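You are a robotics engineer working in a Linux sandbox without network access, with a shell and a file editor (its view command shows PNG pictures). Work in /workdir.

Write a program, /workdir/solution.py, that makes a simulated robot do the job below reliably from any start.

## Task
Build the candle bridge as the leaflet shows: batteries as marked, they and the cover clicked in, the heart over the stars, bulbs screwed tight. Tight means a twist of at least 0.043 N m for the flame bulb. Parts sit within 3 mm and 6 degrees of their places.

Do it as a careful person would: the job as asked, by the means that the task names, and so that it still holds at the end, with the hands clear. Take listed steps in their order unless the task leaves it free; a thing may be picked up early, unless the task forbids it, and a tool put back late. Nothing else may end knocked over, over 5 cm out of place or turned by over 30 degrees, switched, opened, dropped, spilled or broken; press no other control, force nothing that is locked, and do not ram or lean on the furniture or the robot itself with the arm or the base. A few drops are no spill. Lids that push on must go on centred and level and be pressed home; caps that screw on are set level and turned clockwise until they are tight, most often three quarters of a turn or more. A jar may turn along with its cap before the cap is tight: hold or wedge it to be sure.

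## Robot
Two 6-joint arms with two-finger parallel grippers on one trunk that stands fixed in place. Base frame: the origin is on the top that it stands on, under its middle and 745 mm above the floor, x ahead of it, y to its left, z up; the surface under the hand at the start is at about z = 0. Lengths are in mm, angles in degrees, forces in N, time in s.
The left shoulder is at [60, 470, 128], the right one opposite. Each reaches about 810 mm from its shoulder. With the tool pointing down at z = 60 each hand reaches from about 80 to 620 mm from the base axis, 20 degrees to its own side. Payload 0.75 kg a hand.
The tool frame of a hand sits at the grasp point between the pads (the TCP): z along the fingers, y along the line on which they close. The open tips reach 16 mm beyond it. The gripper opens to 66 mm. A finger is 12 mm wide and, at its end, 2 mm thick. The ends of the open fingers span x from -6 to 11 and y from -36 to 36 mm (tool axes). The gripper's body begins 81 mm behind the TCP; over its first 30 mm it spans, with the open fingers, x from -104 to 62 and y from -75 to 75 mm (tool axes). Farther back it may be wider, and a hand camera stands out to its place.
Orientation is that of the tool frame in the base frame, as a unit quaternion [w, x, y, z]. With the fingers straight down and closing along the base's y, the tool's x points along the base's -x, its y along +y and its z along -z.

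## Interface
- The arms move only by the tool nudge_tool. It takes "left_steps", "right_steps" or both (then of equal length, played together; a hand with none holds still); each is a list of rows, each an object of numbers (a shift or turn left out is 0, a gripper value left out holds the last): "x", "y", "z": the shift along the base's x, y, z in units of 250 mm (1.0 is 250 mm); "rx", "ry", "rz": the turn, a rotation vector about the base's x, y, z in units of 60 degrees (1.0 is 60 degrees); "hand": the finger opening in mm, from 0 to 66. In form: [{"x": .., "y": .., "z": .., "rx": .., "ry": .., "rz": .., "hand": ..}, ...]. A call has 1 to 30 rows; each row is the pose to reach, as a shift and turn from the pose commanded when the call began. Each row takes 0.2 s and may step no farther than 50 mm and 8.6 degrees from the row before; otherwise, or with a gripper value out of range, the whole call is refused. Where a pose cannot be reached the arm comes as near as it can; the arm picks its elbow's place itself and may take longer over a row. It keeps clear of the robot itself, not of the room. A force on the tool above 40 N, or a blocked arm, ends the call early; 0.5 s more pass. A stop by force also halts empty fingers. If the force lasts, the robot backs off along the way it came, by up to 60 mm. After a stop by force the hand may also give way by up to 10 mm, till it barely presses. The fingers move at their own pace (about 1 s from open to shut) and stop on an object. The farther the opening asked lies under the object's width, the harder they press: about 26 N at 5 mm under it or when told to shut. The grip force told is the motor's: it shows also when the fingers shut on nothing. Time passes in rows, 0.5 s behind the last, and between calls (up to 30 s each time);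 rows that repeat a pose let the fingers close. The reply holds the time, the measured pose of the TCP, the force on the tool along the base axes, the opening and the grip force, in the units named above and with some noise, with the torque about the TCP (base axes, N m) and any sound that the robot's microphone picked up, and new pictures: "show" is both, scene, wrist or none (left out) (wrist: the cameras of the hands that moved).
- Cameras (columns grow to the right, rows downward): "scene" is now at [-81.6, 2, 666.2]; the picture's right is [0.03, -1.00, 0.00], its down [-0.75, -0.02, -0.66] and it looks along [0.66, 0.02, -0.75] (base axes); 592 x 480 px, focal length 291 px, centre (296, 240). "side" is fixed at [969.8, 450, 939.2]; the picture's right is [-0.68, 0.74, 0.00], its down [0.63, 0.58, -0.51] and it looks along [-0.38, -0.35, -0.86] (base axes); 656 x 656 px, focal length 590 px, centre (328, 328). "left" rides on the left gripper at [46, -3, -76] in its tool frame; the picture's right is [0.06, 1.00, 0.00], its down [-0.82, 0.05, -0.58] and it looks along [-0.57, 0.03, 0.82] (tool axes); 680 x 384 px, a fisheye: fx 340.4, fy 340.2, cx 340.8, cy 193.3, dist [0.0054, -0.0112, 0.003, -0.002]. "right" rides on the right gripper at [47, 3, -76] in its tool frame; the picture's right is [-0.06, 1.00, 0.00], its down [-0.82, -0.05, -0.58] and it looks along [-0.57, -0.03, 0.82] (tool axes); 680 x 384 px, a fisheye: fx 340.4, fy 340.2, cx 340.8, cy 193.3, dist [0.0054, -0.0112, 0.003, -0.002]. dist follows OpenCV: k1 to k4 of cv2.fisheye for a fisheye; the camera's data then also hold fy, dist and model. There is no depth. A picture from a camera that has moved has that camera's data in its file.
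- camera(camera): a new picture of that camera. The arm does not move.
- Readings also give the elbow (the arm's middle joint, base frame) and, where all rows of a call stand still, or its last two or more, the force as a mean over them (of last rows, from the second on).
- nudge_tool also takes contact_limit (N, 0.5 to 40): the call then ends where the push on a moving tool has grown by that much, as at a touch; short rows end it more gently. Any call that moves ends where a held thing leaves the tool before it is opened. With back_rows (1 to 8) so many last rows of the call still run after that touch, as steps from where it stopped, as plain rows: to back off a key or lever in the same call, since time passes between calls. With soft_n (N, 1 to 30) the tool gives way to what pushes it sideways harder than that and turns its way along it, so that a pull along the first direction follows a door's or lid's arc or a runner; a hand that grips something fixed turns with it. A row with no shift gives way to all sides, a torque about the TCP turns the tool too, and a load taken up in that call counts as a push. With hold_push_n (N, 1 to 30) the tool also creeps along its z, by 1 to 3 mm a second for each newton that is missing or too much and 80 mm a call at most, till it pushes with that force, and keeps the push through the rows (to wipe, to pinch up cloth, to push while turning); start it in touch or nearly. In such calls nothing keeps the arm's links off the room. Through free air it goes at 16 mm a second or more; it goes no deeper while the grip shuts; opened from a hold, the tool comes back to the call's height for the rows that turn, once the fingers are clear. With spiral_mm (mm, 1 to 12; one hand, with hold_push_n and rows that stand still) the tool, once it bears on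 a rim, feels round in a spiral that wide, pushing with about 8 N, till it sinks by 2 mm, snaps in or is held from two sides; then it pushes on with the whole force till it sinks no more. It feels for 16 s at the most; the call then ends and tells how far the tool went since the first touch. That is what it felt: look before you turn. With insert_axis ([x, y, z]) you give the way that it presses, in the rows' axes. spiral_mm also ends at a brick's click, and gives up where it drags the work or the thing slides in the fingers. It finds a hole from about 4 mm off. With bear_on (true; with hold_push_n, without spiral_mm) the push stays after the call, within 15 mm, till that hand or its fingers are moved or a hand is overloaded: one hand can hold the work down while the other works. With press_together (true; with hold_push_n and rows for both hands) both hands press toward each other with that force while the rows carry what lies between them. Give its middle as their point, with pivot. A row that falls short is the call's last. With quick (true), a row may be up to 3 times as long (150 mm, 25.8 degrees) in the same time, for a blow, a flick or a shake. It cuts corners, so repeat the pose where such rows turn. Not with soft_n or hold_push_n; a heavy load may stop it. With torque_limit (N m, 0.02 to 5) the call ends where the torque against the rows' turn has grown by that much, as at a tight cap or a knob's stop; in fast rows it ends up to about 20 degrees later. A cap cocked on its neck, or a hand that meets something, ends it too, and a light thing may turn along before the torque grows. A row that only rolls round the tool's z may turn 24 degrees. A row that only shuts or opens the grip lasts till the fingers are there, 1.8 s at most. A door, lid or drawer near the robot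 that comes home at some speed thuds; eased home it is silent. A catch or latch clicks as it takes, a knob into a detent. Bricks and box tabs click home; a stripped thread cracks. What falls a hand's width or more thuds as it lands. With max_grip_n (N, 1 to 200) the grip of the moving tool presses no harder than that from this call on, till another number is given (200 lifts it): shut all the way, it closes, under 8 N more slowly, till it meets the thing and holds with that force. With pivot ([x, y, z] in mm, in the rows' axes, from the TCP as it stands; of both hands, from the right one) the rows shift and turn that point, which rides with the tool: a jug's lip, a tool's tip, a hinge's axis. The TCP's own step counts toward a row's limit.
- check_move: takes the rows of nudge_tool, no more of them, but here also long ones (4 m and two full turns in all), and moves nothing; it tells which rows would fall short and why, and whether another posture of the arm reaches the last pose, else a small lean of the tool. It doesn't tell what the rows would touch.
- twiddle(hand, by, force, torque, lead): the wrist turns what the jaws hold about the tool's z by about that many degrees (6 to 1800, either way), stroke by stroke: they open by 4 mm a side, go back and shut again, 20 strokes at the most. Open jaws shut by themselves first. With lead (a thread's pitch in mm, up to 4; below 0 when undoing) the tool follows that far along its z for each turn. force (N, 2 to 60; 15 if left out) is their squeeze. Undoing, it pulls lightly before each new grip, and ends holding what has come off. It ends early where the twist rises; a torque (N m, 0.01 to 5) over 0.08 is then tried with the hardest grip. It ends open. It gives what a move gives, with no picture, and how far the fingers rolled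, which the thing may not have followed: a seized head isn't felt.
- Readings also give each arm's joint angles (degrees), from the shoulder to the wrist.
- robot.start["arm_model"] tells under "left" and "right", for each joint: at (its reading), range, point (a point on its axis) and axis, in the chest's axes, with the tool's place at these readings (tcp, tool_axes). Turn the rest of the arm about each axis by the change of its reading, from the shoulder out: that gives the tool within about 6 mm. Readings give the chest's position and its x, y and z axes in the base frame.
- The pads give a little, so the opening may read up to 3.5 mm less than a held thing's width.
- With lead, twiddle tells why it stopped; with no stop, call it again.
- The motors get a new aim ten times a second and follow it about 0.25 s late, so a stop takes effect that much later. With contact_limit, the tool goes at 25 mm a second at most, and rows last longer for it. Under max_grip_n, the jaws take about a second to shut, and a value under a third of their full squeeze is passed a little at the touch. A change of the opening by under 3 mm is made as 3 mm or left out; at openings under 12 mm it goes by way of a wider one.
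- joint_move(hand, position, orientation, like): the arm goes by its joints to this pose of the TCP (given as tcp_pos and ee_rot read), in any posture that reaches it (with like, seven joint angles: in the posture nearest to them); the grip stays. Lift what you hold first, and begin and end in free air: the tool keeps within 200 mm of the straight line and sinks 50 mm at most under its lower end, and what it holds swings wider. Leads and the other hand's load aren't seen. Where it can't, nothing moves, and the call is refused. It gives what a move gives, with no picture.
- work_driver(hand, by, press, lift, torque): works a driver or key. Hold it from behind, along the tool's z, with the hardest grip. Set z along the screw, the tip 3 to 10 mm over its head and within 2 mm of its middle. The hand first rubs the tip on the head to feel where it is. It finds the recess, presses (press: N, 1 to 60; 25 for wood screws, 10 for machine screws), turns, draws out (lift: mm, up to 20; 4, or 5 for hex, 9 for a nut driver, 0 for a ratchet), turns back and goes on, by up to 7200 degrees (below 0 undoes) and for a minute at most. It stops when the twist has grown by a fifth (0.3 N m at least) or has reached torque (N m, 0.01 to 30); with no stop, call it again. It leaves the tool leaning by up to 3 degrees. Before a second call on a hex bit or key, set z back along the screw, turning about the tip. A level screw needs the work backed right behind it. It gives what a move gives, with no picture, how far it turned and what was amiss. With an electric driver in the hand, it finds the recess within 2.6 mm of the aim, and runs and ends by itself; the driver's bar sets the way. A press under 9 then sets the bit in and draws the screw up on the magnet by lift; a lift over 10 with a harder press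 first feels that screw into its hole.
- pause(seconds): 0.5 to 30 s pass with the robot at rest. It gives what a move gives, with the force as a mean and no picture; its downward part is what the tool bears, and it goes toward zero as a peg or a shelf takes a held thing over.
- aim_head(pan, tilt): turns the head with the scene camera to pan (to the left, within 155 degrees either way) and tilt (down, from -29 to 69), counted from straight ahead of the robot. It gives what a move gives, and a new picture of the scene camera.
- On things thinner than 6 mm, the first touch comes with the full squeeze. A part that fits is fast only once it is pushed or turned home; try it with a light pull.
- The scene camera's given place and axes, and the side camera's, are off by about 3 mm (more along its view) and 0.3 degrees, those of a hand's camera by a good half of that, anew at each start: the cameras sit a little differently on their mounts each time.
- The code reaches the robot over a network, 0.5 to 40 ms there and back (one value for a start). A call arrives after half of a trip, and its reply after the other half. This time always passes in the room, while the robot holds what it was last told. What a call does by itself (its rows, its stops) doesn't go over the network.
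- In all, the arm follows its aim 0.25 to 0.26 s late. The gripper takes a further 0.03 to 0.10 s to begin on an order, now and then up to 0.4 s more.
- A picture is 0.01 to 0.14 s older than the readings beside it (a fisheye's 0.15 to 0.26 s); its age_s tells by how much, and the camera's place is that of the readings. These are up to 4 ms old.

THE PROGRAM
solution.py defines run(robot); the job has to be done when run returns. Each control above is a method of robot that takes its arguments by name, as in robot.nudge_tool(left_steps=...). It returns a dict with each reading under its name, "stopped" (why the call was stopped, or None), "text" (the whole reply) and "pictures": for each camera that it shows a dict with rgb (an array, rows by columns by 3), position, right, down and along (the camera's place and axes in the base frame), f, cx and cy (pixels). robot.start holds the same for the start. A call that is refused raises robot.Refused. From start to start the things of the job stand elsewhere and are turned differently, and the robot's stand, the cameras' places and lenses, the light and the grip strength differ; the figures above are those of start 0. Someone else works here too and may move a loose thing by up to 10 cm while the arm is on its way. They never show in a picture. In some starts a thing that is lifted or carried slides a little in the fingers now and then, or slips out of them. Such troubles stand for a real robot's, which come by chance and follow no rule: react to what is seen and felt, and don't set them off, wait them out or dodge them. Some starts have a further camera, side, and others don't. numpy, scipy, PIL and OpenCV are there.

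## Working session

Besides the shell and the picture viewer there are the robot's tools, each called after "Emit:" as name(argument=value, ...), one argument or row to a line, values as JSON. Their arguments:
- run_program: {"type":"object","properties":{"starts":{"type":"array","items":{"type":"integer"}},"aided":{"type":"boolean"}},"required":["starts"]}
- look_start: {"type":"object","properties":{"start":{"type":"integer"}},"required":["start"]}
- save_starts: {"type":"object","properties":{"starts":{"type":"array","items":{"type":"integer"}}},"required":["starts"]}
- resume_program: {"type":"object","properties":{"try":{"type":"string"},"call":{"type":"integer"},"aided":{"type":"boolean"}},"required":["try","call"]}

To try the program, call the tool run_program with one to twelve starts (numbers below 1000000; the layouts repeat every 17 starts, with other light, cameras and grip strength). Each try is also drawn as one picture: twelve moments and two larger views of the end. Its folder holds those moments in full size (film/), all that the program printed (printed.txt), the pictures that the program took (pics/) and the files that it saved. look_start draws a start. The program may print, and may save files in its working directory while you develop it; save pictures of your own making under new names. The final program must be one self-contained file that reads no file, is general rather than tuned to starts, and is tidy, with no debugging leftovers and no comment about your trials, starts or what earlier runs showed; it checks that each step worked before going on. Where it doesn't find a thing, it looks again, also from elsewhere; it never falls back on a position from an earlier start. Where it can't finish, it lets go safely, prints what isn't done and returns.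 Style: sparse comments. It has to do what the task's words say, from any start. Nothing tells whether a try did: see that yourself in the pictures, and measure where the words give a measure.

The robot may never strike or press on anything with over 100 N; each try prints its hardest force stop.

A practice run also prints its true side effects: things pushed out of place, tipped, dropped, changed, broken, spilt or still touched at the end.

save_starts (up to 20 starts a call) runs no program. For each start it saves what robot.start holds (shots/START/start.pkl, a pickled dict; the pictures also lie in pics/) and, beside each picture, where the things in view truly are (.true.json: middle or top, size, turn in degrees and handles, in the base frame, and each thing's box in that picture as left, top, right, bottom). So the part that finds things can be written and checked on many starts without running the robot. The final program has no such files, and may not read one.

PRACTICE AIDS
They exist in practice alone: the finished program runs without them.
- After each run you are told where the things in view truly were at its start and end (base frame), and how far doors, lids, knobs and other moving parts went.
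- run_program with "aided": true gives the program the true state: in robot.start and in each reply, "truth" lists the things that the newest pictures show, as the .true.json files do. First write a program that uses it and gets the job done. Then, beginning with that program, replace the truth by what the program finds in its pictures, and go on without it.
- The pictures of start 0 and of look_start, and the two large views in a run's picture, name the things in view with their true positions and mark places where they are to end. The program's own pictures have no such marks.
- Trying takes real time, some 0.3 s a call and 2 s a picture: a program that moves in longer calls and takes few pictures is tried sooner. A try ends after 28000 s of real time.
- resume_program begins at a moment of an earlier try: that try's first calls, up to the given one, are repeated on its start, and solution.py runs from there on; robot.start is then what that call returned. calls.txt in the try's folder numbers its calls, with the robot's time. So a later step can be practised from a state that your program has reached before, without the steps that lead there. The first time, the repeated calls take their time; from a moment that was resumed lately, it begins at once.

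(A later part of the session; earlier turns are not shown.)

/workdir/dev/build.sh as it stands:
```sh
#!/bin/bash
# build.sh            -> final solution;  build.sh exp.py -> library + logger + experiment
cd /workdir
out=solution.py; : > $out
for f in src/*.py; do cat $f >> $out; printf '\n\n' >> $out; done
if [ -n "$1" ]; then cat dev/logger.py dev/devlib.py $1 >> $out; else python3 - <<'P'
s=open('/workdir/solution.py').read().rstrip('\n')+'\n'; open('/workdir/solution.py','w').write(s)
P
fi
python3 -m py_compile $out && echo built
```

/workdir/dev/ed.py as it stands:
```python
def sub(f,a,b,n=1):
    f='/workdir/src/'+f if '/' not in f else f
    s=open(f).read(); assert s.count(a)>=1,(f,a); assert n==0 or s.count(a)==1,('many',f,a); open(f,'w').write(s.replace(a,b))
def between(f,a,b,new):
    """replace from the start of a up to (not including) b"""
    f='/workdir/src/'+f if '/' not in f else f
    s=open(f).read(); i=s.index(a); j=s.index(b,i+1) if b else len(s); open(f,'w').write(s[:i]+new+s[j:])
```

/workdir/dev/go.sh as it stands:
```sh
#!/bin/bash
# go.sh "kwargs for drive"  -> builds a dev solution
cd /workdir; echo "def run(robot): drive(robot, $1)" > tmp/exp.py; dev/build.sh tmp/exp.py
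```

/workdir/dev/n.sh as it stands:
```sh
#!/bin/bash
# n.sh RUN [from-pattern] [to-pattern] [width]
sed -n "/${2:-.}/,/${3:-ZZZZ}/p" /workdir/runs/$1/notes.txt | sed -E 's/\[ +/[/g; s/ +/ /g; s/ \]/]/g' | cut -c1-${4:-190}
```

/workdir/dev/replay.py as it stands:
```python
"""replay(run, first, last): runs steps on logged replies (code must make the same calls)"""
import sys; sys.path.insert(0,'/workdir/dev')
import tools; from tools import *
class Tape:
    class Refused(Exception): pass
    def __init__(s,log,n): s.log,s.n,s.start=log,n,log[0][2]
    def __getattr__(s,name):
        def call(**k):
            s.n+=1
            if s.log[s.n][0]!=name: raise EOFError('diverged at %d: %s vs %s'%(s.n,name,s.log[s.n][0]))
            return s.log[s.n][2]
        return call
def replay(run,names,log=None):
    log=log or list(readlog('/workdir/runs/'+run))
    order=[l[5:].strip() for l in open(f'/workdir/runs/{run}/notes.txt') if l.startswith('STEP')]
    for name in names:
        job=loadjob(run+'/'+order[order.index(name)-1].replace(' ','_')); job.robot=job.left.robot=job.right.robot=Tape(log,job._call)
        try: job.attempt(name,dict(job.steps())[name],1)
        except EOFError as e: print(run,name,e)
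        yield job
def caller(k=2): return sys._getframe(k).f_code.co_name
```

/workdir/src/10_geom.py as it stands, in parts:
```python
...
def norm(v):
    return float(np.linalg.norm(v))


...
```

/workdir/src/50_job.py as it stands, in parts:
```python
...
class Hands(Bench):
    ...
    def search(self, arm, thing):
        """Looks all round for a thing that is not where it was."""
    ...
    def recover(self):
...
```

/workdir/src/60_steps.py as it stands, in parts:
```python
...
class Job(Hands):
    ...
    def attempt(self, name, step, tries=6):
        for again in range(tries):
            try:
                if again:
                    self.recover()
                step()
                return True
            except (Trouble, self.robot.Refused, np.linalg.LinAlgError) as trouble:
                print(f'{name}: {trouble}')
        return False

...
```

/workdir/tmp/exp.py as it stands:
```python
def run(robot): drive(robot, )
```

View /workdir/tmp/a.png

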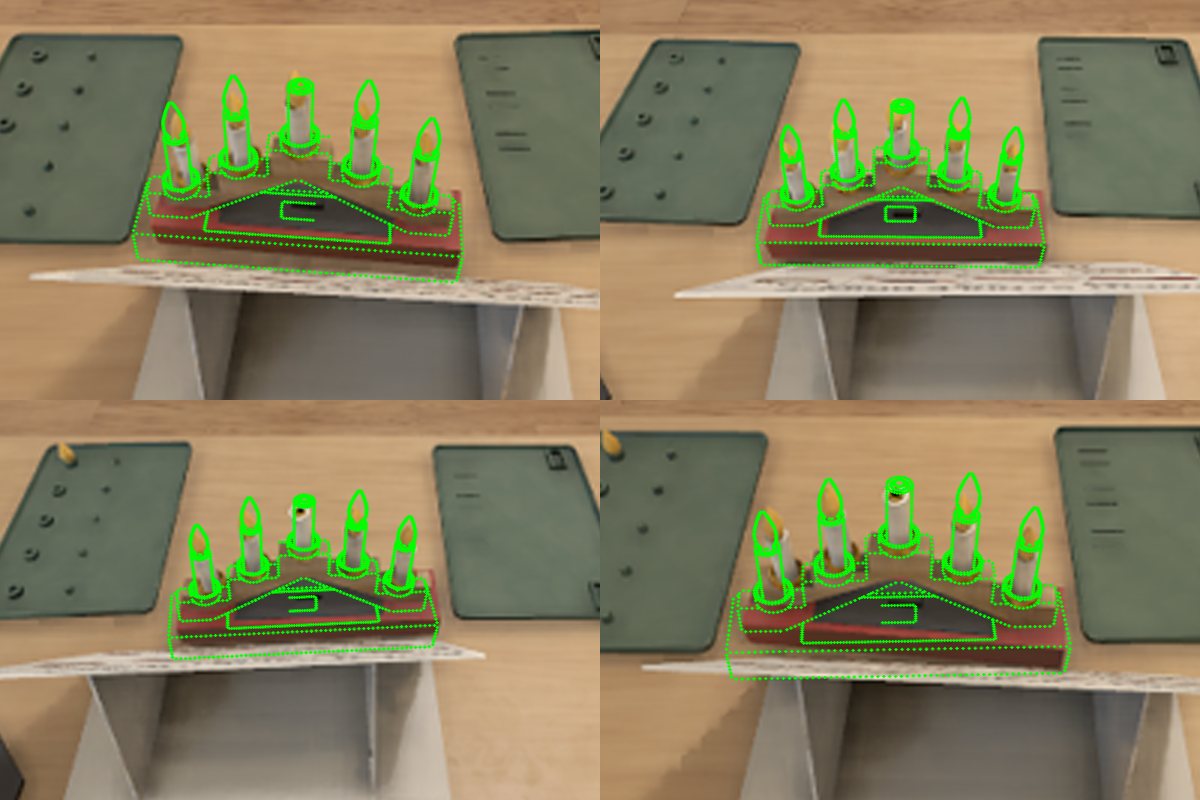

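```bash
cd /workdir && python3 - <<'E'
import sys; sys.path.insert(0,'dev')
from ed import *
sub('60_steps.py',"""                    self.recover()
                step()""","""                    self.recover()
                if again == 3 and self.plinth and self.plinth.host is None:
                    self.search(self.left, self.plinth)
                step()""")
E
grep -h HEARD runs/030_start*/notes.txt | cut -d' ' -f2- | sed -E 's/[0-9.]+//g' | sort | uniq -c; grep -c STOPPED runs/030_start*/notes.txt | tr '\n' ' '; echo; grep -h "tamp" runs/030_start*/notes.txt | grep choose | wc -l
python3 - <<'E'
import re,glob,collections,numpy as np
F=collections.defaultdict(list); S=collections.defaultdict(lambda:[0,0]); pk=collections.Counter(); snap=collections.defaultdict(list); miss=collections.defaultdict(list)
for f in sorted(glob.glob('/workdir/runs/030_*/notes.txt')):
    run=f.split('/')[-2][4:]; lastbear=None
    for l in open(f):
        if l.startswith('STEP'): full=l[5:].strip(); step=re.sub(r' \d','',full); continue
        m=re.search(r' F \[(.*?)\]',l)
        if m: v=np.array(m[1].split(),float); F[step].append((np.linalg.norm(v).round(1),run,l.split()[0],l.split()[1][:22]))
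        m=re.match(r'\d+ settle (\w+)',l)
        if m: S[step][m[1]=='False']+=1
        m=re.match(r'\d+ bear (\d+).*(snap|click)',l)
        if m: snap[step].append(int(m[1]))
        m=re.match(r'\d+ (\S+) miss \[(.*?)\]',l)
        if m: miss[step,m[1]].append((np.linalg.norm(np.array(m[2].split(),float)).round(1),run,l.split()[0]))
for k,v in F.items(): print(k,'settle ok/fail',S[k],'snap',sorted(snap[k]),'F',[(float(a),b,c,d) for a,b,c,d in sorted(v)[-2:]])
for k,v in miss.items():
    if max(v)[0]>5: print(k,len(v),[(float(a),b,c) for a,b,c in sorted(v)[-3:]])
E
```

```text
     48 HEARD snap
runs/030_start17/notes.txt:0 runs/030_start18/notes.txt:0 runs/030_start19/notes.txt:0 runs/030_start21/notes.txt:0 runs/030_start22/notes.txt:0 runs/030_start23/notes.txt:0 runs/030_start24/notes.txt:0 runs/030_start25/notes.txt:0 runs/030_start26/notes.txt:0 runs/030_start28/notes.txt:0 runs/030_start29/notes.txt:0 runs/030_start31/notes.txt:0 
1
survey settle ok/fail [0, 0] snap [] F [(13.1, 'start19', '3', 'glide<go<survey'), (13.5, 'start26', '6', 'glide<go<survey')]
making room settle ok/fail [4, 0] snap [] F [(14.6, 'start17', '12', 'travel<face<make_room'), (16.3, 'start25', '12', 'travel<face<make_room')]
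plinth settle ok/fail [26, 4] snap [] F [(21.9, 'start19', '16', 'settle'), (22.5, 'start22', '34', 'glide<go<carry_plinth')]
markings settle ok/fail [0, 0] snap [] F [(20.0, 'start19', '36', 'travel<face<read_plint'), (22.8, 'start31', '33', 'travel<face<read_plint')]
battery settle ok/fail [93, 16] snap [4, 8, 8, 8, 8, 8, 8, 8, 8, 8, 8, 8, 12, 12, 12, 12, 12, 12, 12, 12, 12, 12, 12, 12, 12, 12, 12, 12, 12, 12, 12, 12, 12, 12, 12, 12] F [(25.2, 'start22', '97', 'settle'), (25.4, 'start26', '152', 'travel<fit_cell<drive')]
cover settle ok/fail [29, 18] snap [8, 8, 8, 12, 12, 12, 16, 16, 16, 16, 16, 20] F [(25.0, 'start17', '208', 'bear'), (28.7, 'start24', '196', 'bear')]
arch settle ok/fail [36, 11] snap [] F [(25.8, 'start23', '199', 'glide<go<align'), (26.3, 'start26', '256', 'glide<fit_arch<drive')]
ring settle ok/fail [152, 28] snap [] F [(25.2, 'start31', '297', 'travel<dress<drive'), (25.5, 'start22', '288', 'travel<dress<drive')]
sleeve settle ok/fail [151, 29] snap [] F [(24.0, 'start19', '547', 'travel<face<review'), (25.0, 'start31', '521', 'fingers')]
bulb settle ok/fail [126, 30] snap [] F [(25.2, 'start19', '1267', 'travel<overlook<locate'), (25.6, 'start19', '1253', 'travel<overlook<locate')]
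tightening bulb settle ok/fail [173, 87] snap [] F [(26.4, 'start28', '1197', 'bear'), (27.0, 'start28', '1244', 'bear')]
last look settle ok/fail [0, 0] snap [] F [(20.5, 'start21', '1393', 'travel<face<review'), (20.6, 'start21', '1373', 'travel<face<review')]
('plinth', 'glide<go<carry_plinth') 24 [(5.0, 'start28', '54'), (5.2, 'start17', '38'), (6.3, 'start19', '25')]
('battery', 'travel<overlook<locate') 38 [(5.3, 'start22', '106'), (6.4, 'start18', '92'), (7.9, 'start28', '122')]
('battery', 'glide<go<fit_cell') 108 [(4.4, 'start23', '89'), (5.2, 'start23', '114'), (6.7, 'start19', '140')]
('battery', 'travel<fit_cell<drive') 36 [(5.1, 'start21', '119'), (6.6, 'start17', '136'), (8.7, 'start28', '137')]
('cover', 'travel<bring<fit_cover') 12 [(3.5, 'start24', '175'), (5.2, 'start17', '175'), (6.3, 'start28', '175')]
('cover', 'glide<go<align') 23 [(3.8, 'start19', '167'), (4.5, 'start31', '158'), (5.3, 'start22', '169')]
('arch', 'travel<bring<fit_arch') 12 [(3.2, 'start26', '240'), (3.2, 'start28', '230'), (6.3, 'start21', '198')]
('arch', 'glide<go<align') 23 [(5.0, 'start22', '213'), (5.3, 'start17', '238'), (5.6, 'start21', '200')]
('arch', 'glide<fit_arch<drive') 25 [(3.8, 'start18', '214'), (4.6, 'start19', '236'), (8.6, 'start31', '227')]
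('ring', 'glide<go<grasp') 60 [(3.8, 'start25', '301'), (4.2, 'start28', '307'), (5.6, 'start26', '313')]
('ring', 'travel<dress<drive') 120 [(4.5, 'start22', '290'), (5.1, 'start26', '392'), (5.2, 'start19', '417')]
('ring', 'glide<dress<drive') 120 [(4.4, 'start23', '275'), (4.7, 'start21', '278'), (6.6, 'start19', '314')]
('sleeve', 'travel<dress<drive') 120 [(4.7, 'start23', '535'), (4.7, 'start29', '547'), (5.7, 'start28', '607')]
('bulb', 'travel<overlook<locate') 100 [(3.3, 'start28', '927'), (5.0, 'start19', '930'), (5.9, 'start23', '1227')]
('bulb', 'travel<dress<drive') 104 [(3.6, 'start23', '1080'), (3.8, 'start26', '1277'), (5.9, 'start23', '1245')]
('plinth', 'glide<draw_plinth<carry_plinth') 3 [(5.2, 'start26', '35'), (6.0, 'start24', '24'), (7.0, 'start28', '36')]
```

```bash
cd /workdir && dev/go.sh "" && cp -r src old/src_031 && rm -f runs/028_*/fit*.jpg && df -h /workdir | tail -1
```

```text
built
/dev/vda        252G  7.8G   74G  10% /
```

Emit:
run_program(
  starts=[34,35,36,37,39,41,44,45,47,48,49,50],
)

```text
start 34: the program ran to its end; ended at 2449 s after 1417 calls; force stops 0; side effects: none; picture: runs/031_start34/film.png
truly, at the start (base frame, mm): candle plinth middle [472.0, 70.0, 21.0], turned 94.0 degrees; stepped arch middle [475.0, -346.0, 101.0], turned -179.0 degrees; drip ring middle [590.0, 308.0, 10.0], turned 90.0 degrees; candle sleeve middle [590.0, 383.0, 37.0], turned 90.0 degrees; drip ring middle [526.0, 308.0, 10.0], turned 90.0 degrees; candle sleeve middle [526.0, 383.0, 37.0], turned 90.0 degrees; drip ring middle [462.0, 309.0, 10.0], turned 90.0 degrees; candle sleeve middle [462.0, 384.0, 37.0], turned 90.0 degrees; drip ring middle [398.0, 309.0, 10.0], turned 90.0 degrees; candle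 sleeve middle [398.0, 384.0, 37.0], turned 90.0 degrees; drip ring middle [334.0, 309.0, 10.0], turned 90.0 degrees; candle sleeve middle [334.0, 384.0, 37.0], turned 90.0 degrees; blue battery middle [589.0, -185.0, 17.0], turned 91.0 degrees; blue battery middle [519.0, -185.0, 17.0], turned 91.0 degrees; blue battery middle [449.0, -186.0, 17.0], turned 91.0 degrees; battery cover middle [474.0, -269.0, 15.0], turned -179.0 degrees
truly, at the end (base frame, mm): candle plinth middle [324.0, 55.0, 21.0], turned 86.0 degrees; stepped arch middle [323.0, 55.0, 121.0], turned 86.0 degrees; drip ring middle [323.0, 55.0, 153.0], turned 20.0 degrees; candle sleeve middle [323.0, 56.0, 183.0], turned 22.0 degrees; drip ring middle [318.0, -4.0, 118.0], turned 13.0 degrees; candle sleeve middle [318.0, -4.0, 148.0], turned 8.0 degrees; drip ring middle [328.0, 115.0, 118.0], turned 20.0 degrees; candle sleeve middle [328.0, 115.0, 148.0], turned 22.0 degrees; drip ring middle [314.0, -64.0, 83.0], turned 6.0 degrees; candle sleeve middle [314.0, -64.0, 113.0], turned 26.0 degrees; drip ring middle [332.0, 175.0, 83.0], turned 19.0 degrees; candle sleeve middle [332.0, 175.0, 113.0], turned 20.0 degrees; blue battery middle [328.0, 115.0, 21.0], turned 86.0 degrees; blue battery middle [324.0, 55.0, 21.0], turned 86.0 degrees; blue battery middle [319.0, -6.0, 21.0], turned 85.0 degrees; battery cover middle [324.0, 55.0, 48.0], turned 86.0 degrees
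battery 1: a marking is hidden
DONE 1417

start 35: the program ran to its end; ended at 2630 s after 1519 calls; force stops 0; side effects: none; picture: runs/031_start35/film.png
truly, at the start (base frame, mm): candle plinth middle [429.0, 76.0, 21.0], turned 103.0 degrees; stepped arch middle [487.0, -345.0, 101.0], turned -178.0 degrees; drip ring middle [598.0, 320.0, 10.0], turned 90.0 degrees; candle sleeve middle [598.0, 395.0, 37.0], turned 90.0 degrees; drip ring middle [534.0, 320.0, 10.0], turned 90.0 degrees; candle sleeve middle [534.0, 395.0, 37.0], turned 90.0 degrees; drip ring middle [470.0, 320.0, 10.0], turned 90.0 degrees; candle sleeve middle [470.0, 395.0, 37.0], turned 90.0 degrees; drip ring middle [406.0, 320.0, 10.0], turned 90.0 degrees; candle sleeve middle [406.0, 395.0, 37.0], turned 90.0 degrees; drip ring middle [342.0, 320.0, 10.0], turned 90.0 degrees; candle sleeve middle [342.0, 395.0, 37.0], turned 90.0 degrees; blue battery middle [597.0, -180.0, 17.0], turned 92.0 degrees; blue battery middle [527.0, -183.0, 17.0], turned 92.0 degrees; blue battery middle [457.0, -186.0, 17.0], turned 92.0 degrees; battery cover middle [484.0, -268.0, 15.0], turned -178.0 degrees
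truly, at the end (base frame, mm): candle plinth middle [328.0, 47.0, 21.0], turned 90.0 degrees; stepped arch middle [328.0, 48.0, 121.0], turned 90.0 degrees; drip ring middle [328.0, 48.0, 153.0], turned 13.0 degrees; candle sleeve middle [329.0, 47.0, 183.0], turned 23.0 degrees; drip ring middle [328.0, -12.0, 118.0], turned 11.0 degrees; candle sleeve middle [328.0, -11.0, 148.0], turned 7.0 degrees; drip ring middle [329.0, 108.0, 118.0], turned 20.0 degrees; candle sleeve middle [329.0, 107.0, 148.0], turned 12.0 degrees; drip ring middle [327.0, -72.0, 83.0], turned 12.0 degrees; candle sleeve middle [328.0, -72.0, 113.0], turned 11.0 degrees; drip ring middle [328.0, 168.0, 83.0], turned 21.0 degrees; candle sleeve middle [328.0, 168.0, 113.0], turned 10.0 degrees; blue battery middle [328.0, 108.0, 21.0], turned 90.0 degrees; blue battery middle [328.0, 47.0, 21.0], turned 90.0 degrees; blue battery middle [328.0, -14.0, 21.0], turned 89.0 degrees; battery cover middle [328.0, 47.0, 48.0], turned 90.0 degrees
plinth: the plinth is not where it was
battery 1: a marking is hidden
sleeve 4: the sleeve stood proud
sleeve 4: the sleeve stood proud
tightening bulb 2: the bulb is not in its socket
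DONE 1519

start 36: the program ran to its end; ended at 2446 s after 1432 calls; force stops 0; side effects: none; picture: runs/031_start36/film.png
truly, at the start (base frame, mm): candle plinth middle [479.0, 62.0, 21.0], turned 93.0 degrees; stepped arch middle [478.0, -337.0, 101.0], turned -180.0 degrees; drip ring middle [598.0, 320.0, 10.0], turned 90.0 degrees; candle sleeve middle [598.0, 395.0, 37.0], turned 90.0 degrees; drip ring middle [534.0, 320.0, 10.0], turned 90.0 degrees; candle sleeve middle [534.0, 395.0, 37.0], turned 90.0 degrees; drip ring middle [470.0, 320.0, 10.0], turned 90.0 degrees; candle sleeve middle [470.0, 395.0, 37.0], turned 90.0 degrees; drip ring middle [406.0, 320.0, 10.0], turned 90.0 degrees; candle sleeve middle [406.0, 395.0, 37.0], turned 90.0 degrees; drip ring middle [342.0, 320.0, 10.0], turned 90.0 degrees; candle sleeve middle [342.0, 395.0, 37.0], turned 90.0 degrees; blue battery middle [594.0, -177.0, 17.0], turned 90.0 degrees; blue battery middle [524.0, -177.0, 17.0], turned 90.0 degrees; blue battery middle [454.0, -177.0, 17.0], turned 90.0 degrees; battery cover middle [478.0, -260.0, 15.0], turned -180.0 degrees
truly, at the end (base frame, mm): candle plinth middle [327.0, 54.0, 21.0], turned 89.0 degrees; stepped arch middle [327.0, 54.0, 121.0], turned 89.0 degrees; drip ring middle [327.0, 55.0, 153.0], turned 20.0 degrees; candle sleeve middle [326.0, 54.0, 183.0], turned 29.0 degrees; drip ring middle [325.0, -5.0, 118.0], turned 12.0 degrees; candle sleeve middle [325.0, -5.0, 148.0], turned 18.0 degrees; drip ring middle [328.0, 114.0, 118.0], turned 20.0 degrees; candle sleeve middle [328.0, 114.0, 148.0], turned 22.0 degrees; drip ring middle [324.0, -65.0, 83.0], turned 12.0 degrees; candle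 sleeve middle [324.0, -65.0, 113.0], turned 17.0 degrees; drip ring middle [329.0, 174.0, 83.0], turned 20.0 degrees; candle sleeve middle [329.0, 175.0, 113.0], turned 19.0 degrees; blue battery middle [328.0, 115.0, 21.0], turned 89.0 degrees; blue battery middle [327.0, 54.0, 21.0], turned 89.0 degrees; blue battery middle [326.0, -7.0, 21.0], turned 89.0 degrees; battery cover middle [327.0, 54.0, 48.0], turned 89.0 degrees
cover: the cover is not where it was
DONE 1432

start 37: the program ran to its end; ended at 2467 s after 1437 calls; force stops 0; side effects: none; picture: runs/031_start37/film.png
truly, at the start (base frame, mm): candle plinth middle [484.0, 70.0, 21.0], turned 92.0 degrees; stepped arch middle [477.0, -339.0, 101.0], turned -178.0 degrees; drip ring middle [613.0, 328.0, 10.0], turned 91.0 degrees; candle sleeve middle [611.0, 403.0, 37.0], turned 91.0 degrees; drip ring middle [549.0, 327.0, 10.0], turned 91.0 degrees; candle sleeve middle [547.0, 402.0, 37.0], turned 91.0 degrees; drip ring middle [485.0, 326.0, 10.0], turned 91.0 degrees; candle sleeve middle [483.0, 400.0, 37.0], turned 91.0 degrees; drip ring middle [421.0, 324.0, 10.0], turned 91.0 degrees; candle sleeve middle [419.0, 399.0, 37.0], turned 91.0 degrees; drip ring middle [357.0, 323.0, 10.0], turned 91.0 degrees; candle sleeve middle [355.0, 398.0, 37.0], turned 91.0 degrees; blue battery middle [587.0, -174.0, 17.0], turned 92.0 degrees; blue battery middle [517.0, -177.0, 17.0], turned 92.0 degrees; blue battery middle [447.0, -180.0, 17.0], turned 92.0 degrees; battery cover middle [474.0, -262.0, 15.0], turned -178.0 degrees
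truly, at the end (base frame, mm): candle plinth middle [318.0, 59.0, 21.0], turned 87.0 degrees; stepped arch middle [318.0, 60.0, 121.0], turned 87.0 degrees; drip ring middle [317.0, 60.0, 153.0], turned 16.0 degrees; candle sleeve middle [317.0, 60.0, 183.0], turned 17.0 degrees; drip ring middle [315.0, 1.0, 118.0], turned 15.0 degrees; candle sleeve middle [314.0, 0.0, 148.0], turned 10.0 degrees; drip ring middle [321.0, 121.0, 118.0], turned 22.0 degrees; candle sleeve middle [320.0, 120.0, 148.0], turned 20.0 degrees; drip ring middle [312.0, -59.0, 83.0], turned 19.0 degrees; candle sleeve middle [312.0, -59.0, 113.0], turned 29.0 degrees; drip ring middle [323.0, 180.0, 83.0], turned 23.0 degrees; candle sleeve middle [323.0, 180.0, 113.0], turned 21.0 degrees; blue battery middle [321.0, 120.0, 21.0], turned 87.0 degrees; blue battery middle [318.0, 59.0, 21.0], turned 87.0 degrees; blue battery middle [315.0, -1.0, 21.0], turned 88.0 degrees; battery cover middle [318.0, 59.0, 48.0], turned 87.0 degrees
DONE 1437

start 39: the program ran to its end; ended at 2668 s after 1531 calls; force stops 0; side effects: none; picture: runs/031_start39/film.png
truly, at the start (base frame, mm): candle plinth middle [449.0, 59.0, 21.0], turned 79.0 degrees; stepped arch middle [491.0, -349.0, 101.0], turned -177.0 degrees; drip ring middle [611.0, 314.0, 10.0], turned 89.0 degrees; candle sleeve middle [613.0, 389.0, 37.0], turned 89.0 degrees; drip ring middle [547.0, 316.0, 10.0], turned 89.0 degrees; candle sleeve middle [549.0, 391.0, 37.0], turned 89.0 degrees; drip ring middle [483.0, 317.0, 10.0], turned 89.0 degrees; candle sleeve middle [485.0, 392.0, 37.0], turned 89.0 degrees; drip ring middle [419.0, 319.0, 10.0], turned 89.0 degrees; candle sleeve middle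 [421.0, 394.0, 37.0], turned 89.0 degrees; drip ring middle [355.0, 321.0, 10.0], turned 89.0 degrees; candle sleeve middle [357.0, 396.0, 37.0], turned 89.0 degrees; blue battery middle [597.0, -182.0, 17.0], turned 93.0 degrees; blue battery middle [527.0, -186.0, 17.0], turned 93.0 degrees; blue battery middle [457.0, -190.0, 17.0], turned 93.0 degrees; battery cover middle [486.0, -272.0, 15.0], turned -177.0 degrees
truly, at the end (base frame, mm): candle plinth middle [323.0, 50.0, 21.0], turned 86.0 degrees; stepped arch middle [323.0, 50.0, 121.0], turned 86.0 degrees; drip ring middle [323.0, 51.0, 153.0], turned 18.0 degrees; candle sleeve middle [323.0, 50.0, 183.0], turned 18.0 degrees; drip ring middle [319.0, -9.0, 118.0], turned 12.0 degrees; candle sleeve middle [319.0, -9.0, 148.0], turned 13.0 degrees; drip ring middle [328.0, 110.0, 118.0], turned 19.0 degrees; candle sleeve middle [327.0, 110.0, 148.0], turned 20.0 degrees; drip ring middle [314.0, -69.0, 83.0], turned 1.0 degrees; candle sleeve middle [315.0, -69.0, 113.0], turned 9.0 degrees; drip ring middle [333.0, 170.0, 83.0], turned 19.0 degrees; candle sleeve middle [332.0, 170.0, 113.0], turned 1.0 degrees; blue battery middle [328.0, 110.0, 21.0], turned 86.0 degrees; blue battery middle [323.0, 50.0, 21.0], turned 86.0 degrees; blue battery middle [319.0, -11.0, 21.0], turned 86.0 degrees; battery cover middle [323.0, 50.0, 48.0], turned 86.0 degrees
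battery 2: the battery slipped out
arch: the arch slipped out
arch: the arch is not where it was
arch: the arch is not where it was
arch: the arch is not where it was
arch: the arch is not where it was
DONE 1531

start 41: the program ran to its end; ended at 2510 s after 1457 calls; force stops 0; side effects: none; picture: runs/031_start41/film.png
truly, at the start (base frame, mm): candle plinth middle [501.0, 65.0, 21.0], turned 90.0 degrees; stepped arch middle [470.0, -340.0, 101.0], turned -180.0 degrees; drip ring middle [602.0, 318.0, 10.0], turned 92.0 degrees; candle sleeve middle [599.0, 393.0, 37.0], turned 92.0 degrees; drip ring middle [538.0, 316.0, 10.0], turned 92.0 degrees; candle sleeve middle [535.0, 391.0, 37.0], turned 92.0 degrees; drip ring middle [474.0, 314.0, 10.0], turned 92.0 degrees; candle sleeve middle [471.0, 389.0, 37.0], turned 92.0 degrees; drip ring middle [410.0, 311.0, 10.0], turned 92.0 degrees; candle sleeve middle [407.0, 386.0, 37.0], turned 92.0 degrees; drip ring middle [346.0, 309.0, 10.0], turned 92.0 degrees; candle sleeve middle [343.0, 384.0, 37.0], turned 92.0 degrees; blue battery middle [586.0, -180.0, 17.0], turned 90.0 degrees; blue battery middle [516.0, -180.0, 17.0], turned 90.0 degrees; blue battery middle [446.0, -180.0, 17.0], turned 90.0 degrees; battery cover middle [470.0, -263.0, 15.0], turned -180.0 degrees
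truly, at the end (base frame, mm): candle plinth middle [320.0, 55.0, 21.0], turned 89.0 degrees; stepped arch middle [320.0, 56.0, 121.0], turned 89.0 degrees; drip ring middle [319.0, 56.0, 153.0], turned 53.0 degrees; candle sleeve middle [319.0, 56.0, 183.0], turned 27.0 degrees; drip ring middle [318.0, -4.0, 118.0], turned 60.0 degrees; candle sleeve middle [319.0, -4.0, 148.0], turned 17.0 degrees; drip ring middle [321.0, 116.0, 118.0], turned -23.0 degrees; candle sleeve middle [321.0, 116.0, 148.0], turned 24.0 degrees; drip ring middle [317.0, -64.0, 83.0], turned 20.0 degrees; candle sleeve middle [317.0, -64.0, 113.0], turned 29.0 degrees; drip ring middle [323.0, 176.0, 83.0], turned 66.0 degrees; candle sleeve middle [323.0, 176.0, 113.0], turned 24.0 degrees; blue battery middle [321.0, 116.0, 21.0], turned 88.0 degrees; blue battery middle [320.0, 55.0, 21.0], turned 88.0 degrees; blue battery middle [318.0, -6.0, 21.0], turned 89.0 degrees; battery cover middle [320.0, 55.0, 48.0], turned 89.0 degrees
plinth: the plinth is not where it was
battery 1: a marking is hidden
DONE 1457

start 44: the program ran to its end; ended at 2361 s after 1370 calls; force stops 0; side effects: none; picture: runs/031_start44/film.png
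truly, at the start (base frame, mm): candle plinth middle [423.0, 65.0, 21.0], turned 83.0 degrees; stepped arch middle [474.0, -346.0, 101.0], turned -178.0 degrees; drip ring middle [614.0, 331.0, 10.0], turned 94.0 degrees; candle sleeve middle [609.0, 406.0, 37.0], turned 94.0 degrees; drip ring middle [551.0, 326.0, 10.0], turned 94.0 degrees; candle sleeve middle [545.0, 401.0, 37.0], turned 94.0 degrees; drip ring middle [487.0, 321.0, 10.0], turned 94.0 degrees; candle sleeve middle [481.0, 396.0, 37.0], turned 94.0 degrees; drip ring middle [423.0, 317.0, 10.0], turned 94.0 degrees; candle sleeve middle [417.0, 391.0, 37.0], turned 94.0 degrees; drip ring middle [359.0, 312.0, 10.0], turned 94.0 degrees; candle sleeve middle [354.0, 387.0, 37.0], turned 94.0 degrees; blue battery middle [585.0, -182.0, 17.0], turned 92.0 degrees; blue battery middle [515.0, -184.0, 17.0], turned 92.0 degrees; blue battery middle [445.0, -187.0, 17.0], turned 92.0 degrees; battery cover middle [471.0, -269.0, 15.0], turned -178.0 degrees
truly, at the end (base frame, mm): candle plinth middle [312.0, 53.0, 21.0], turned 88.0 degrees; stepped arch middle [312.0, 53.0, 121.0], turned 88.0 degrees; drip ring middle [312.0, 53.0, 153.0], turned 18.0 degrees; candle sleeve middle [313.0, 52.0, 183.0], turned 18.0 degrees; drip ring middle [311.0, -6.0, 118.0], turned 19.0 degrees; candle sleeve middle [311.0, -6.0, 148.0], turned 16.0 degrees; drip ring middle [314.0, 113.0, 118.0], turned 24.0 degrees; candle sleeve middle [315.0, 113.0, 148.0], turned 27.0 degrees; drip ring middle [308.0, -66.0, 83.0], turned 18.0 degrees; candle sleeve middle [309.0, -67.0, 113.0], turned 27.0 degrees; drip ring middle [317.0, 173.0, 83.0], turned 25.0 degrees; candle sleeve middle [317.0, 174.0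, 113.0], turned 25.0 degrees; blue battery middle [314.0, 114.0, 21.0], turned 89.0 degrees; blue battery middle [312.0, 53.0, 21.0], turned 88.0 degrees; blue battery middle [310.0, -8.0, 21.0], turned 88.0 degrees; battery cover middle [312.0, 53.0, 48.0], turned 88.0 degrees
DONE 1370

start 45: the program ran to its end; ended at 2685 s after 1532 calls; force stops 0; side effects: none; picture: runs/031_start45/film.png
truly, at the start (base frame, mm): candle plinth middle [516.0, 80.0, 21.0], turned 92.0 degrees; stepped arch middle [470.0, -340.0, 101.0], turned -180.0 degrees; drip ring middle [606.0, 336.0, 10.0], turned 92.0 degrees; candle sleeve middle [604.0, 411.0, 37.0], turned 92.0 degrees; drip ring middle [542.0, 334.0, 10.0], turned 92.0 degrees; candle sleeve middle [540.0, 409.0, 37.0], turned 92.0 degrees; drip ring middle [478.0, 332.0, 10.0], turned 92.0 degrees; candle sleeve middle [476.0, 407.0, 37.0], turned 92.0 degrees; drip ring middle [414.0, 330.0, 10.0], turned 92.0 degrees; candle sleeve middle [412.0, 405.0, 37.0], turned 92.0 degrees; drip ring middle [350.0, 328.0, 10.0], turned 92.0 degrees; candle sleeve middle [348.0, 403.0, 37.0], turned 92.0 degrees; blue battery middle [586.0, -180.0, 17.0], turned 90.0 degrees; blue battery middle [516.0, -180.0, 17.0], turned 90.0 degrees; blue battery middle [446.0, -180.0, 17.0], turned 90.0 degrees; battery cover middle [470.0, -263.0, 15.0], turned -180.0 degrees
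truly, at the end (base frame, mm): candle plinth middle [319.0, 79.0, 21.0], turned 92.0 degrees; stepped arch middle [319.0, 80.0, 121.0], turned 92.0 degrees; drip ring middle [319.0, 80.0, 153.0], turned 6.0 degrees; candle sleeve middle [320.0, 80.0, 183.0], turned 23.0 degrees; drip ring middle [321.0, 20.0, 118.0], turned 14.0 degrees; candle sleeve middle [321.0, 20.0, 148.0], turned 14.0 degrees; drip ring middle [317.0, 140.0, 118.0], turned 23.0 degrees; candle sleeve middle [317.0, 140.0, 148.0], turned 21.0 degrees; drip ring middle [324.0, -40.0, 83.0], turned 15.0 degrees; candle sleeve middle [323.0, -40.0, 113.0], turned 27.0 degrees; drip ring middle [314.0, 200.0, 83.0], turned 23.0 degrees; candle sleeve middle [314.0, 200.0, 113.0], turned 33.0 degrees; blue battery middle [316.0, 140.0, 21.0], turned 92.0 degrees; blue battery middle [319.0, 79.0, 21.0], turned 92.0 degrees; blue battery middle [322.0, 18.0, 21.0], turned 93.0 degrees; battery cover middle [319.0, 79.0, 48.0], turned 92.0 degrees
DONE 1532

start 47: the program ran to its end; ended at 2431 s after 1417 calls; force stops 0; side effects: none; picture: runs/031_start47/film.png
truly, at the start (base frame, mm): candle plinth middle [470.0, 70.0, 21.0], turned 90.0 degrees; stepped arch middle [493.0, -326.0, 101.0], turned -180.0 degrees; drip ring middle [614.0, 314.0, 10.0], turned 91.0 degrees; candle sleeve middle [612.0, 389.0, 37.0], turned 91.0 degrees; drip ring middle [550.0, 313.0, 10.0], turned 91.0 degrees; candle sleeve middle [548.0, 388.0, 37.0], turned 91.0 degrees; drip ring middle [486.0, 311.0, 10.0], turned 91.0 degrees; candle sleeve middle [484.0, 386.0, 37.0], turned 91.0 degrees; drip ring middle [422.0, 309.0, 10.0], turned 91.0 degrees; candle sleeve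 middle [420.0, 384.0, 37.0], turned 91.0 degrees; drip ring middle [358.0, 308.0, 10.0], turned 91.0 degrees; candle sleeve middle [356.0, 383.0, 37.0], turned 91.0 degrees; blue battery middle [608.0, -165.0, 17.0], turned 90.0 degrees; blue battery middle [538.0, -166.0, 17.0], turned 90.0 degrees; blue battery middle [468.0, -166.0, 17.0], turned 90.0 degrees; battery cover middle [492.0, -249.0, 15.0], turned -180.0 degrees
truly, at the end (base frame, mm): candle plinth middle [304.0, 62.0, 21.0], turned 87.0 degrees; stepped arch middle [304.0, 63.0, 121.0], turned 87.0 degrees; drip ring middle [304.0, 63.0, 153.0], turned 21.0 degrees; candle sleeve middle [303.0, 63.0, 183.0], turned 15.0 degrees; drip ring middle [300.0, 3.0, 118.0], turned 14.0 degrees; candle sleeve middle [300.0, 3.0, 148.0], turned 15.0 degrees; drip ring middle [308.0, 123.0, 118.0], turned 21.0 degrees; candle sleeve middle [307.0, 123.0, 148.0], turned 23.0 degrees; drip ring middle [297.0, -57.0, 83.0], turned 13.0 degrees; candle sleeve middle [297.0, -57.0, 113.0], turned 13.0 degrees; drip ring middle [311.0, 182.0, 83.0], turned 22.0 degrees; candle sleeve middle [311.0, 183.0, 113.0], turned 23.0 degrees; blue battery middle [307.0, 123.0, 21.0], turned 88.0 degrees; blue battery middle [304.0, 62.0, 21.0], turned 87.0 degrees; blue battery middle [300.0, 1.0, 21.0], turned 87.0 degrees; battery cover middle [304.0, 62.0, 48.0], turned 87.0 degrees
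battery 1: the battery slipped out
battery 1: missed the battery
DONE 1417

start 48: the program ran to its end; ended at 2420 s after 1422 calls; force stops 0; side effects: none; picture: runs/031_start48/film.png
truly, at the start (base frame, mm): candle plinth middle [436.0, 61.0, 21.0], turned 106.0 degrees; stepped arch middle [482.0, -353.0, 101.0], turned 177.0 degrees; drip ring middle [593.0, 313.0, 10.0], turned 88.0 degrees; candle sleeve middle [595.0, 388.0, 37.0], turned 88.0 degrees; drip ring middle [529.0, 316.0, 10.0], turned 88.0 degrees; candle sleeve middle [531.0, 391.0, 37.0], turned 88.0 degrees; drip ring middle [465.0, 318.0, 10.0], turned 88.0 degrees; candle sleeve middle [467.0, 393.0, 37.0], turned 88.0 degrees; drip ring middle [401.0, 320.0, 10.0], turned 88.0 degrees; candle sleeve middle [403.0, 395.0, 37.0], turned 88.0 degrees; drip ring middle [337.0, 322.0, 10.0], turned 88.0 degrees; candle sleeve middle [339.0, 397.0, 37.0], turned 88.0 degrees; blue battery middle [607.0, -200.0, 17.0], turned 87.0 degrees; blue battery middle [537.0, -196.0, 17.0], turned 87.0 degrees; blue battery middle [468.0, -192.0, 17.0], turned 87.0 degrees; battery cover middle [487.0, -276.0, 15.0], turned 177.0 degrees
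truly, at the end (base frame, mm): candle plinth middle [337.0, 47.0, 21.0], turned 89.0 degrees; stepped arch middle [337.0, 47.0, 121.0], turned 88.0 degrees; drip ring middle [337.0, 48.0, 153.0], turned 18.0 degrees; candle sleeve middle [338.0, 48.0, 183.0], turned 16.0 degrees; drip ring middle [336.0, -12.0, 118.0], turned 10.0 degrees; candle sleeve middle [336.0, -12.0, 148.0], turned 30.0 degrees; drip ring middle [340.0, 108.0, 118.0], turned 18.0 degrees; candle sleeve middle [339.0, 108.0, 148.0], turned -3.0 degrees; drip ring middle [334.0, -72.0, 83.0], turned 57.0 degrees; candle sleeve middle [334.0, -72.0, 113.0], turned 7.0 degrees; drip ring middle [341.0, 168.0, 83.0], turned 18.0 degrees; candle sleeve middle [341.0, 168.0, 113.0], turned 17.0 degrees; blue battery middle [339.0, 108.0, 22.0], turned 88.0 degrees; blue battery middle [337.0, 47.0, 21.0], turned 89.0 degrees; blue battery middle [336.0, -14.0, 21.0], turned 88.0 degrees; battery cover middle [337.0, 47.0, 48.0], turned 88.0 degrees
DONE 1422

start 49: the program ran to its end; ended at 2371 s after 1375 calls; force stops 0; side effects: none; picture: runs/031_start49/film.png
truly, at the start (base frame, mm): candle plinth middle [484.0, 75.0, 21.0], turned 85.0 degrees; stepped arch middle [475.0, -346.0, 101.0], turned 180.0 degrees; drip ring middle [598.0, 320.0, 10.0], turned 90.0 degrees; candle sleeve middle [598.0, 395.0, 37.0], turned 90.0 degrees; drip ring middle [534.0, 320.0, 10.0], turned 90.0 degrees; candle sleeve middle [534.0, 395.0, 37.0], turned 90.0 degrees; drip ring middle [470.0, 320.0, 10.0], turned 90.0 degrees; candle sleeve middle [470.0, 395.0, 37.0], turned 90.0 degrees; drip ring middle [406.0, 320.0, 10.0], turned 90.0 degrees; candle sleeve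 middle [406.0, 395.0, 37.0], turned 90.0 degrees; drip ring middle [342.0, 320.0, 10.0], turned 90.0 degrees; candle sleeve middle [342.0, 395.0, 37.0], turned 90.0 degrees; blue battery middle [592.0, -187.0, 17.0], turned 90.0 degrees; blue battery middle [522.0, -186.0, 17.0], turned 90.0 degrees; blue battery middle [452.0, -186.0, 17.0], turned 90.0 degrees; battery cover middle [475.0, -269.0, 15.0], turned 180.0 degrees
truly, at the end (base frame, mm): candle plinth middle [326.0, 56.0, 21.0], turned 90.0 degrees; stepped arch middle [326.0, 56.0, 121.0], turned 90.0 degrees; drip ring middle [326.0, 57.0, 153.0], turned 28.0 degrees; candle sleeve middle [326.0, 56.0, 183.0], turned 28.0 degrees; drip ring middle [326.0, -3.0, 118.0], turned 13.0 degrees; candle sleeve middle [325.0, -3.0, 148.0], turned 19.0 degrees; drip ring middle [327.0, 116.0, 118.0], turned 21.0 degrees; candle sleeve middle [326.0, 117.0, 148.0], turned 22.0 degrees; drip ring middle [325.0, -63.0, 83.0], turned 21.0 degrees; candle sleeve middle [325.0, -63.0, 113.0], turned 14.0 degrees; drip ring middle [328.0, 176.0, 83.0], turned 21.0 degrees; candle sleeve middle [327.0, 177.0, 113.0], turned 19.0 degrees; blue battery middle [327.0, 117.0, 21.0], turned 89.0 degrees; blue battery middle [326.0, 56.0, 21.0], turned 90.0 degrees; blue battery middle [326.0, -5.0, 21.0], turned 90.0 degrees; battery cover middle [326.0, 56.0, 48.0], turned 90.0 degrees
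DONE 1375

start 50: the program ran to its end; ended at 2394 s after 1379 calls; force stops 0; side effects: none; picture: runs/031_start50/film.png
truly, at the start (base frame, mm): candle plinth middle [445.0, 60.0, 21.0], turned 103.0 degrees; stepped arch middle [473.0, -342.0, 101.0], turned -179.0 degrees; drip ring middle [596.0, 313.0, 10.0], turned 91.0 degrees; candle sleeve middle [595.0, 388.0, 37.0], turned 91.0 degrees; drip ring middle [532.0, 312.0, 10.0], turned 91.0 degrees; candle sleeve middle [531.0, 387.0, 37.0], turned 91.0 degrees; drip ring middle [468.0, 312.0, 10.0], turned 91.0 degrees; candle sleeve middle [467.0, 387.0, 37.0], turned 91.0 degrees; drip ring middle [404.0, 311.0, 10.0], turned 91.0 degrees; candle sleeve middle [403.0, 386.0, 37.0], turned 91.0 degrees; drip ring middle [340.0, 310.0, 10.0], turned 91.0 degrees; candle sleeve middle [339.0, 385.0, 37.0], turned 91.0 degrees; blue battery middle [587.0, -181.0, 17.0], turned 91.0 degrees; blue battery middle [517.0, -182.0, 17.0], turned 91.0 degrees; blue battery middle [447.0, -183.0, 17.0], turned 91.0 degrees; battery cover middle [472.0, -265.0, 15.0], turned -179.0 degrees
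truly, at the end (base frame, mm): candle plinth middle [310.0, 58.0, 21.0], turned 91.0 degrees; stepped arch middle [310.0, 58.0, 121.0], turned 91.0 degrees; drip ring middle [310.0, 59.0, 153.0], turned 11.0 degrees; candle sleeve middle [311.0, 59.0, 183.0], turned 6.0 degrees; drip ring middle [311.0, -1.0, 118.0], turned -33.0 degrees; candle sleeve middle [311.0, -1.0, 148.0], turned 29.0 degrees; drip ring middle [310.0, 119.0, 118.0], turned -9.0 degrees; candle sleeve middle [309.0, 118.0, 148.0], turned 23.0 degrees; drip ring middle [312.0, -61.0, 83.0], turned 28.0 degrees; candle sleeve middle [312.0, -61.0, 113.0], turned 15.0 degrees; drip ring middle [309.0, 179.0, 83.0], turned -8.0 degrees; candle sleeve middle [309.0, 179.0, 113.0], turned 21.0 degrees; blue battery middle [309.0, 119.0, 21.0], turned 91.0 degrees; blue battery middle [310.0, 58.0, 21.0], turned 91.0 degrees; blue battery middle [311.0, -3.0, 21.0], turned 91.0 degrees; battery cover middle [310.0, 58.0, 48.0], turned 91.0 degrees
battery 1: a marking is hidden
tightening bulb 2: the bulb is not in its socket
DONE 1379
```

```bash
cd /workdir
dev/n.sh 031_start39 "STEP battery 2" "STEP battery 3" 170 | cut -c1-150 | head -48
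```

```text
STEP battery 2
73 choose overlook<locate [93.2 0. 0.]
74 travel<overlook<locate miss [-0.2 -0.7 0.7] r [525.2 -181.6 117.7] F [-16.2 -9.8 -3.6] tq -0.06 open 28.6 
75 fingers 66.0 r [525.2 -181.2 117.6] F [-7.5 -4. -0.5] tq -0.04 open 65.5 
76 fit 21 fit<sight<locate 68/68 sc 0.28 moved [0.4 -4. 0. 0. 0. 0.5] cam [-0. 0.5 -1.1 0. 0. -0.]
76 CONTRAST fit_cell<drive 0.72
76 choose posture<fit_cell {'spin': 0, 'tilt': 8}
77 travel<grasp<fit_cell miss [-0.4 -0.9 -0.2] r [525.9 -192.5 64.] F [17.2 9.6 -1.4] tq 0.03 open 65.5 
78 fit 22 fit<sight<need 66/66 sc 0.31 moved [0.1 -0.3 0. -0. -0. 0.] cam [-0. 0.2 -0.8 0. 0. -0.]
79 fingers 42 r [525. -192.3 62.8] F [15.5 9.1 -1.2] tq -0.00 open 41.5 
80 settle True [-0.1 -0.5 0.9 -0.1 -0.2 0.1] r [526.3 -192.4 65.2] F [-10.2 -5.3 -1.9] tq -0.03 open 41.5 
81 glide<go<grasp miss [0.6 -1.1 1.4] r [526.7 -188.7 35.] F [1.7 0.6 3.7] tq 0.04 open 41.5 
84 settle True [0.3 -0. -0.8 -0. -0.2 0.1] r [526.3 -187.1 28.8] F [2.9 1.5 -2.] tq -0.04 open 41.5 
85 fingers 0 r [526.9 -186.7 28.9] F [3.5 2.1 -0.4] tq -0.03 open 24.7 
86 STOPPED stopped in row 5 (right hand): the held thing left the tool; the commanded pose is now the measured one [-5.0, -2.5, -0.4]
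87 TROUBLE send<follow<glide<go the battery slipped out
89 fingers 30.7 r [526.5 -185.8 63.8] F [4.5 2.6 0.] tq 0.02 open 31.0 
90 choose overlook<locate [94.1 0. 0.]
91 travel<overlook<locate miss [0.7 0.4 0.8] r [527. -184. 117.8] F [-15.7 -10.4 -3.8] tq 0.03 open 31.0 
92 fingers 66.0 r [527.2 -184. 118.3] F [-15.6 -10.4 -4.] tq 0.06 open 66.0 
93 fit 23 fit<sight<locate 68/68 sc 0.26 moved [-1.1 -0.6 -0. 0. 0. -0.3] cam [-0. 0.1 0.7 -0. -0. 0.]
93 CONTRAST fit_cell<drive 0.65
93 choose posture<fit_cell {'spin': 0, 'tilt': 8}
94 travel<grasp<fit_cell miss [1.4 0. -1.9] r [527. -191.6 62.2] F [16.2 9.3 -1.6] tq -0.00 open 66.0 
95 fit 24 fit<sight<need 66/66 sc 0.25 moved [0.1 -0.6 0. 0. 0. 0.2] cam [-0.1 0.3 -0.8 -0. 0. -0.]
96 fingers 42 r [527.1 -191.4 61.9] F [13.8 8. -1.7] tq 0.03 open 42.0 
98 settle True [0.8 0.4 1.3 0.2 -0.1 -0.4] r [526.6 -191.9 65.5] F [3.1 1.6 -5.1] tq 0.01 open 42.0 
99 glide<go<grasp miss [-0.3 -0.1 0.1] r [525.2 -188.1 33.6] F [1.6 0.5 3.6] tq -0.02 open 42.0 
101 settle True [-0.6 0.1 0.8 -0. 0.2 -0.] r [524.9 -187.4 30.4] F [-7.1 -3.9 -1.8] tq -0.02 open 42.0 
102 fingers 0 r [525.1 -188.4 30.7] F [-5.2 -2.8 -0.4] tq -0.03 open 24.5 
103 glide<go<fit_cell miss [-0.3 0.5 -3.3] r [524.7 -187.9 62.4] F [2.5 1.9 -6.6] tq -0.03 open 24.5 held [524.6 -187.7 48.7] 
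104 travel<fit_cell<drive miss [-0.2 0.4 1.4] r [319.8 44.2 115.6] F [-7.5 -14.6 -3.5] tq -0.00 open 24.5 held [319.9 44.5 101.9] 
105 fit 25 inspect<fit_cell<drive 42/43 sc 0.33 moved [-0. -1.1 -0.2 -0.4 -0. -0.5]
105 fit 26 fit<sight<need 107/116 sc 0.34 moved [0.4 0.5 -0. 0. -0. -0.1] cam [0. -0.1 2.2 -0.1 0.1 -0.]
106 glide<go<fit_cell miss [1. 0. -0.9] r [321.8 51.3 69.8] F [1.1 1.5 3.6] tq -0.03 open 24.5 held [321.8 50.5 56.] 
107 fit 27 inspect<fit_cell<drive 43/43 sc 0.38 moved [-0. -0.2 0.2 -0. -0. -0.1]
107 fit 28 fit<sight<need 105/110 sc 0.34 moved [-0.2 -0.6 -0. 0. -0. 0.] cam [0.1 0.2 0.4 -0.1 0.1 -0.]
113 settle True [0.1 -0.1 -1.3 0. -0. 0.3] r [320.7 50.7 63.2] F [-2.2 -4.6 -4.5] tq -0.05 open 24.5 held [320.7 49.8 49.5] 
114 glide<fit_cell<drive miss [0.6 -0.5 2.6] r [321.1 50.3 43.1] F [2.9 4.7 8.6] tq 0.01 open 24.5 held [321.1 49.4 29.4] 
115 bear 4 r [321.1 50.2 42.7] F [-6. -12.1 5.8] tq -0.00 open 24.5 held [321.1 49.3 29.] 
116 bear 8 r [321. 50.4 42.3] F [2.5 4.2 13.2] tq 0.01 open 24.5 held [321. 49.5 28.7] 
117 HEARD snap
117 bear 12 r [320.7 50.2 35.3] F [4.2 7.9 10.5] tq 0.00 open 24.5 held [320.7 49.2 21.7] snap
119 fingers 29 r [320.3 50.8 33.8] F [3.2 6.9 -1.4] tq -0.00 open 28.6 
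120 glide<go<fit_cell miss [-0.7 0.5 -2.7] r [319.4 45. 75.6] F [1.8 3.7 -5.7] tq -0.07 open 28.6 
121 fit 29 fit<sight<need 207/223 sc 0.35 moved [0.2 0.4 0. 0. -0. -0.] cam [0. -0. 0.1 -0.1 0. 0.]
121 fit 30 fit<offset<fit_cell 52/68 sc 0.42 moved [-0.2 -0. 0. 0.6 -0.1 0.1]
121 OFFSET battery [-0.2 -0. 0. 0.6 -0.1 0.1]
```

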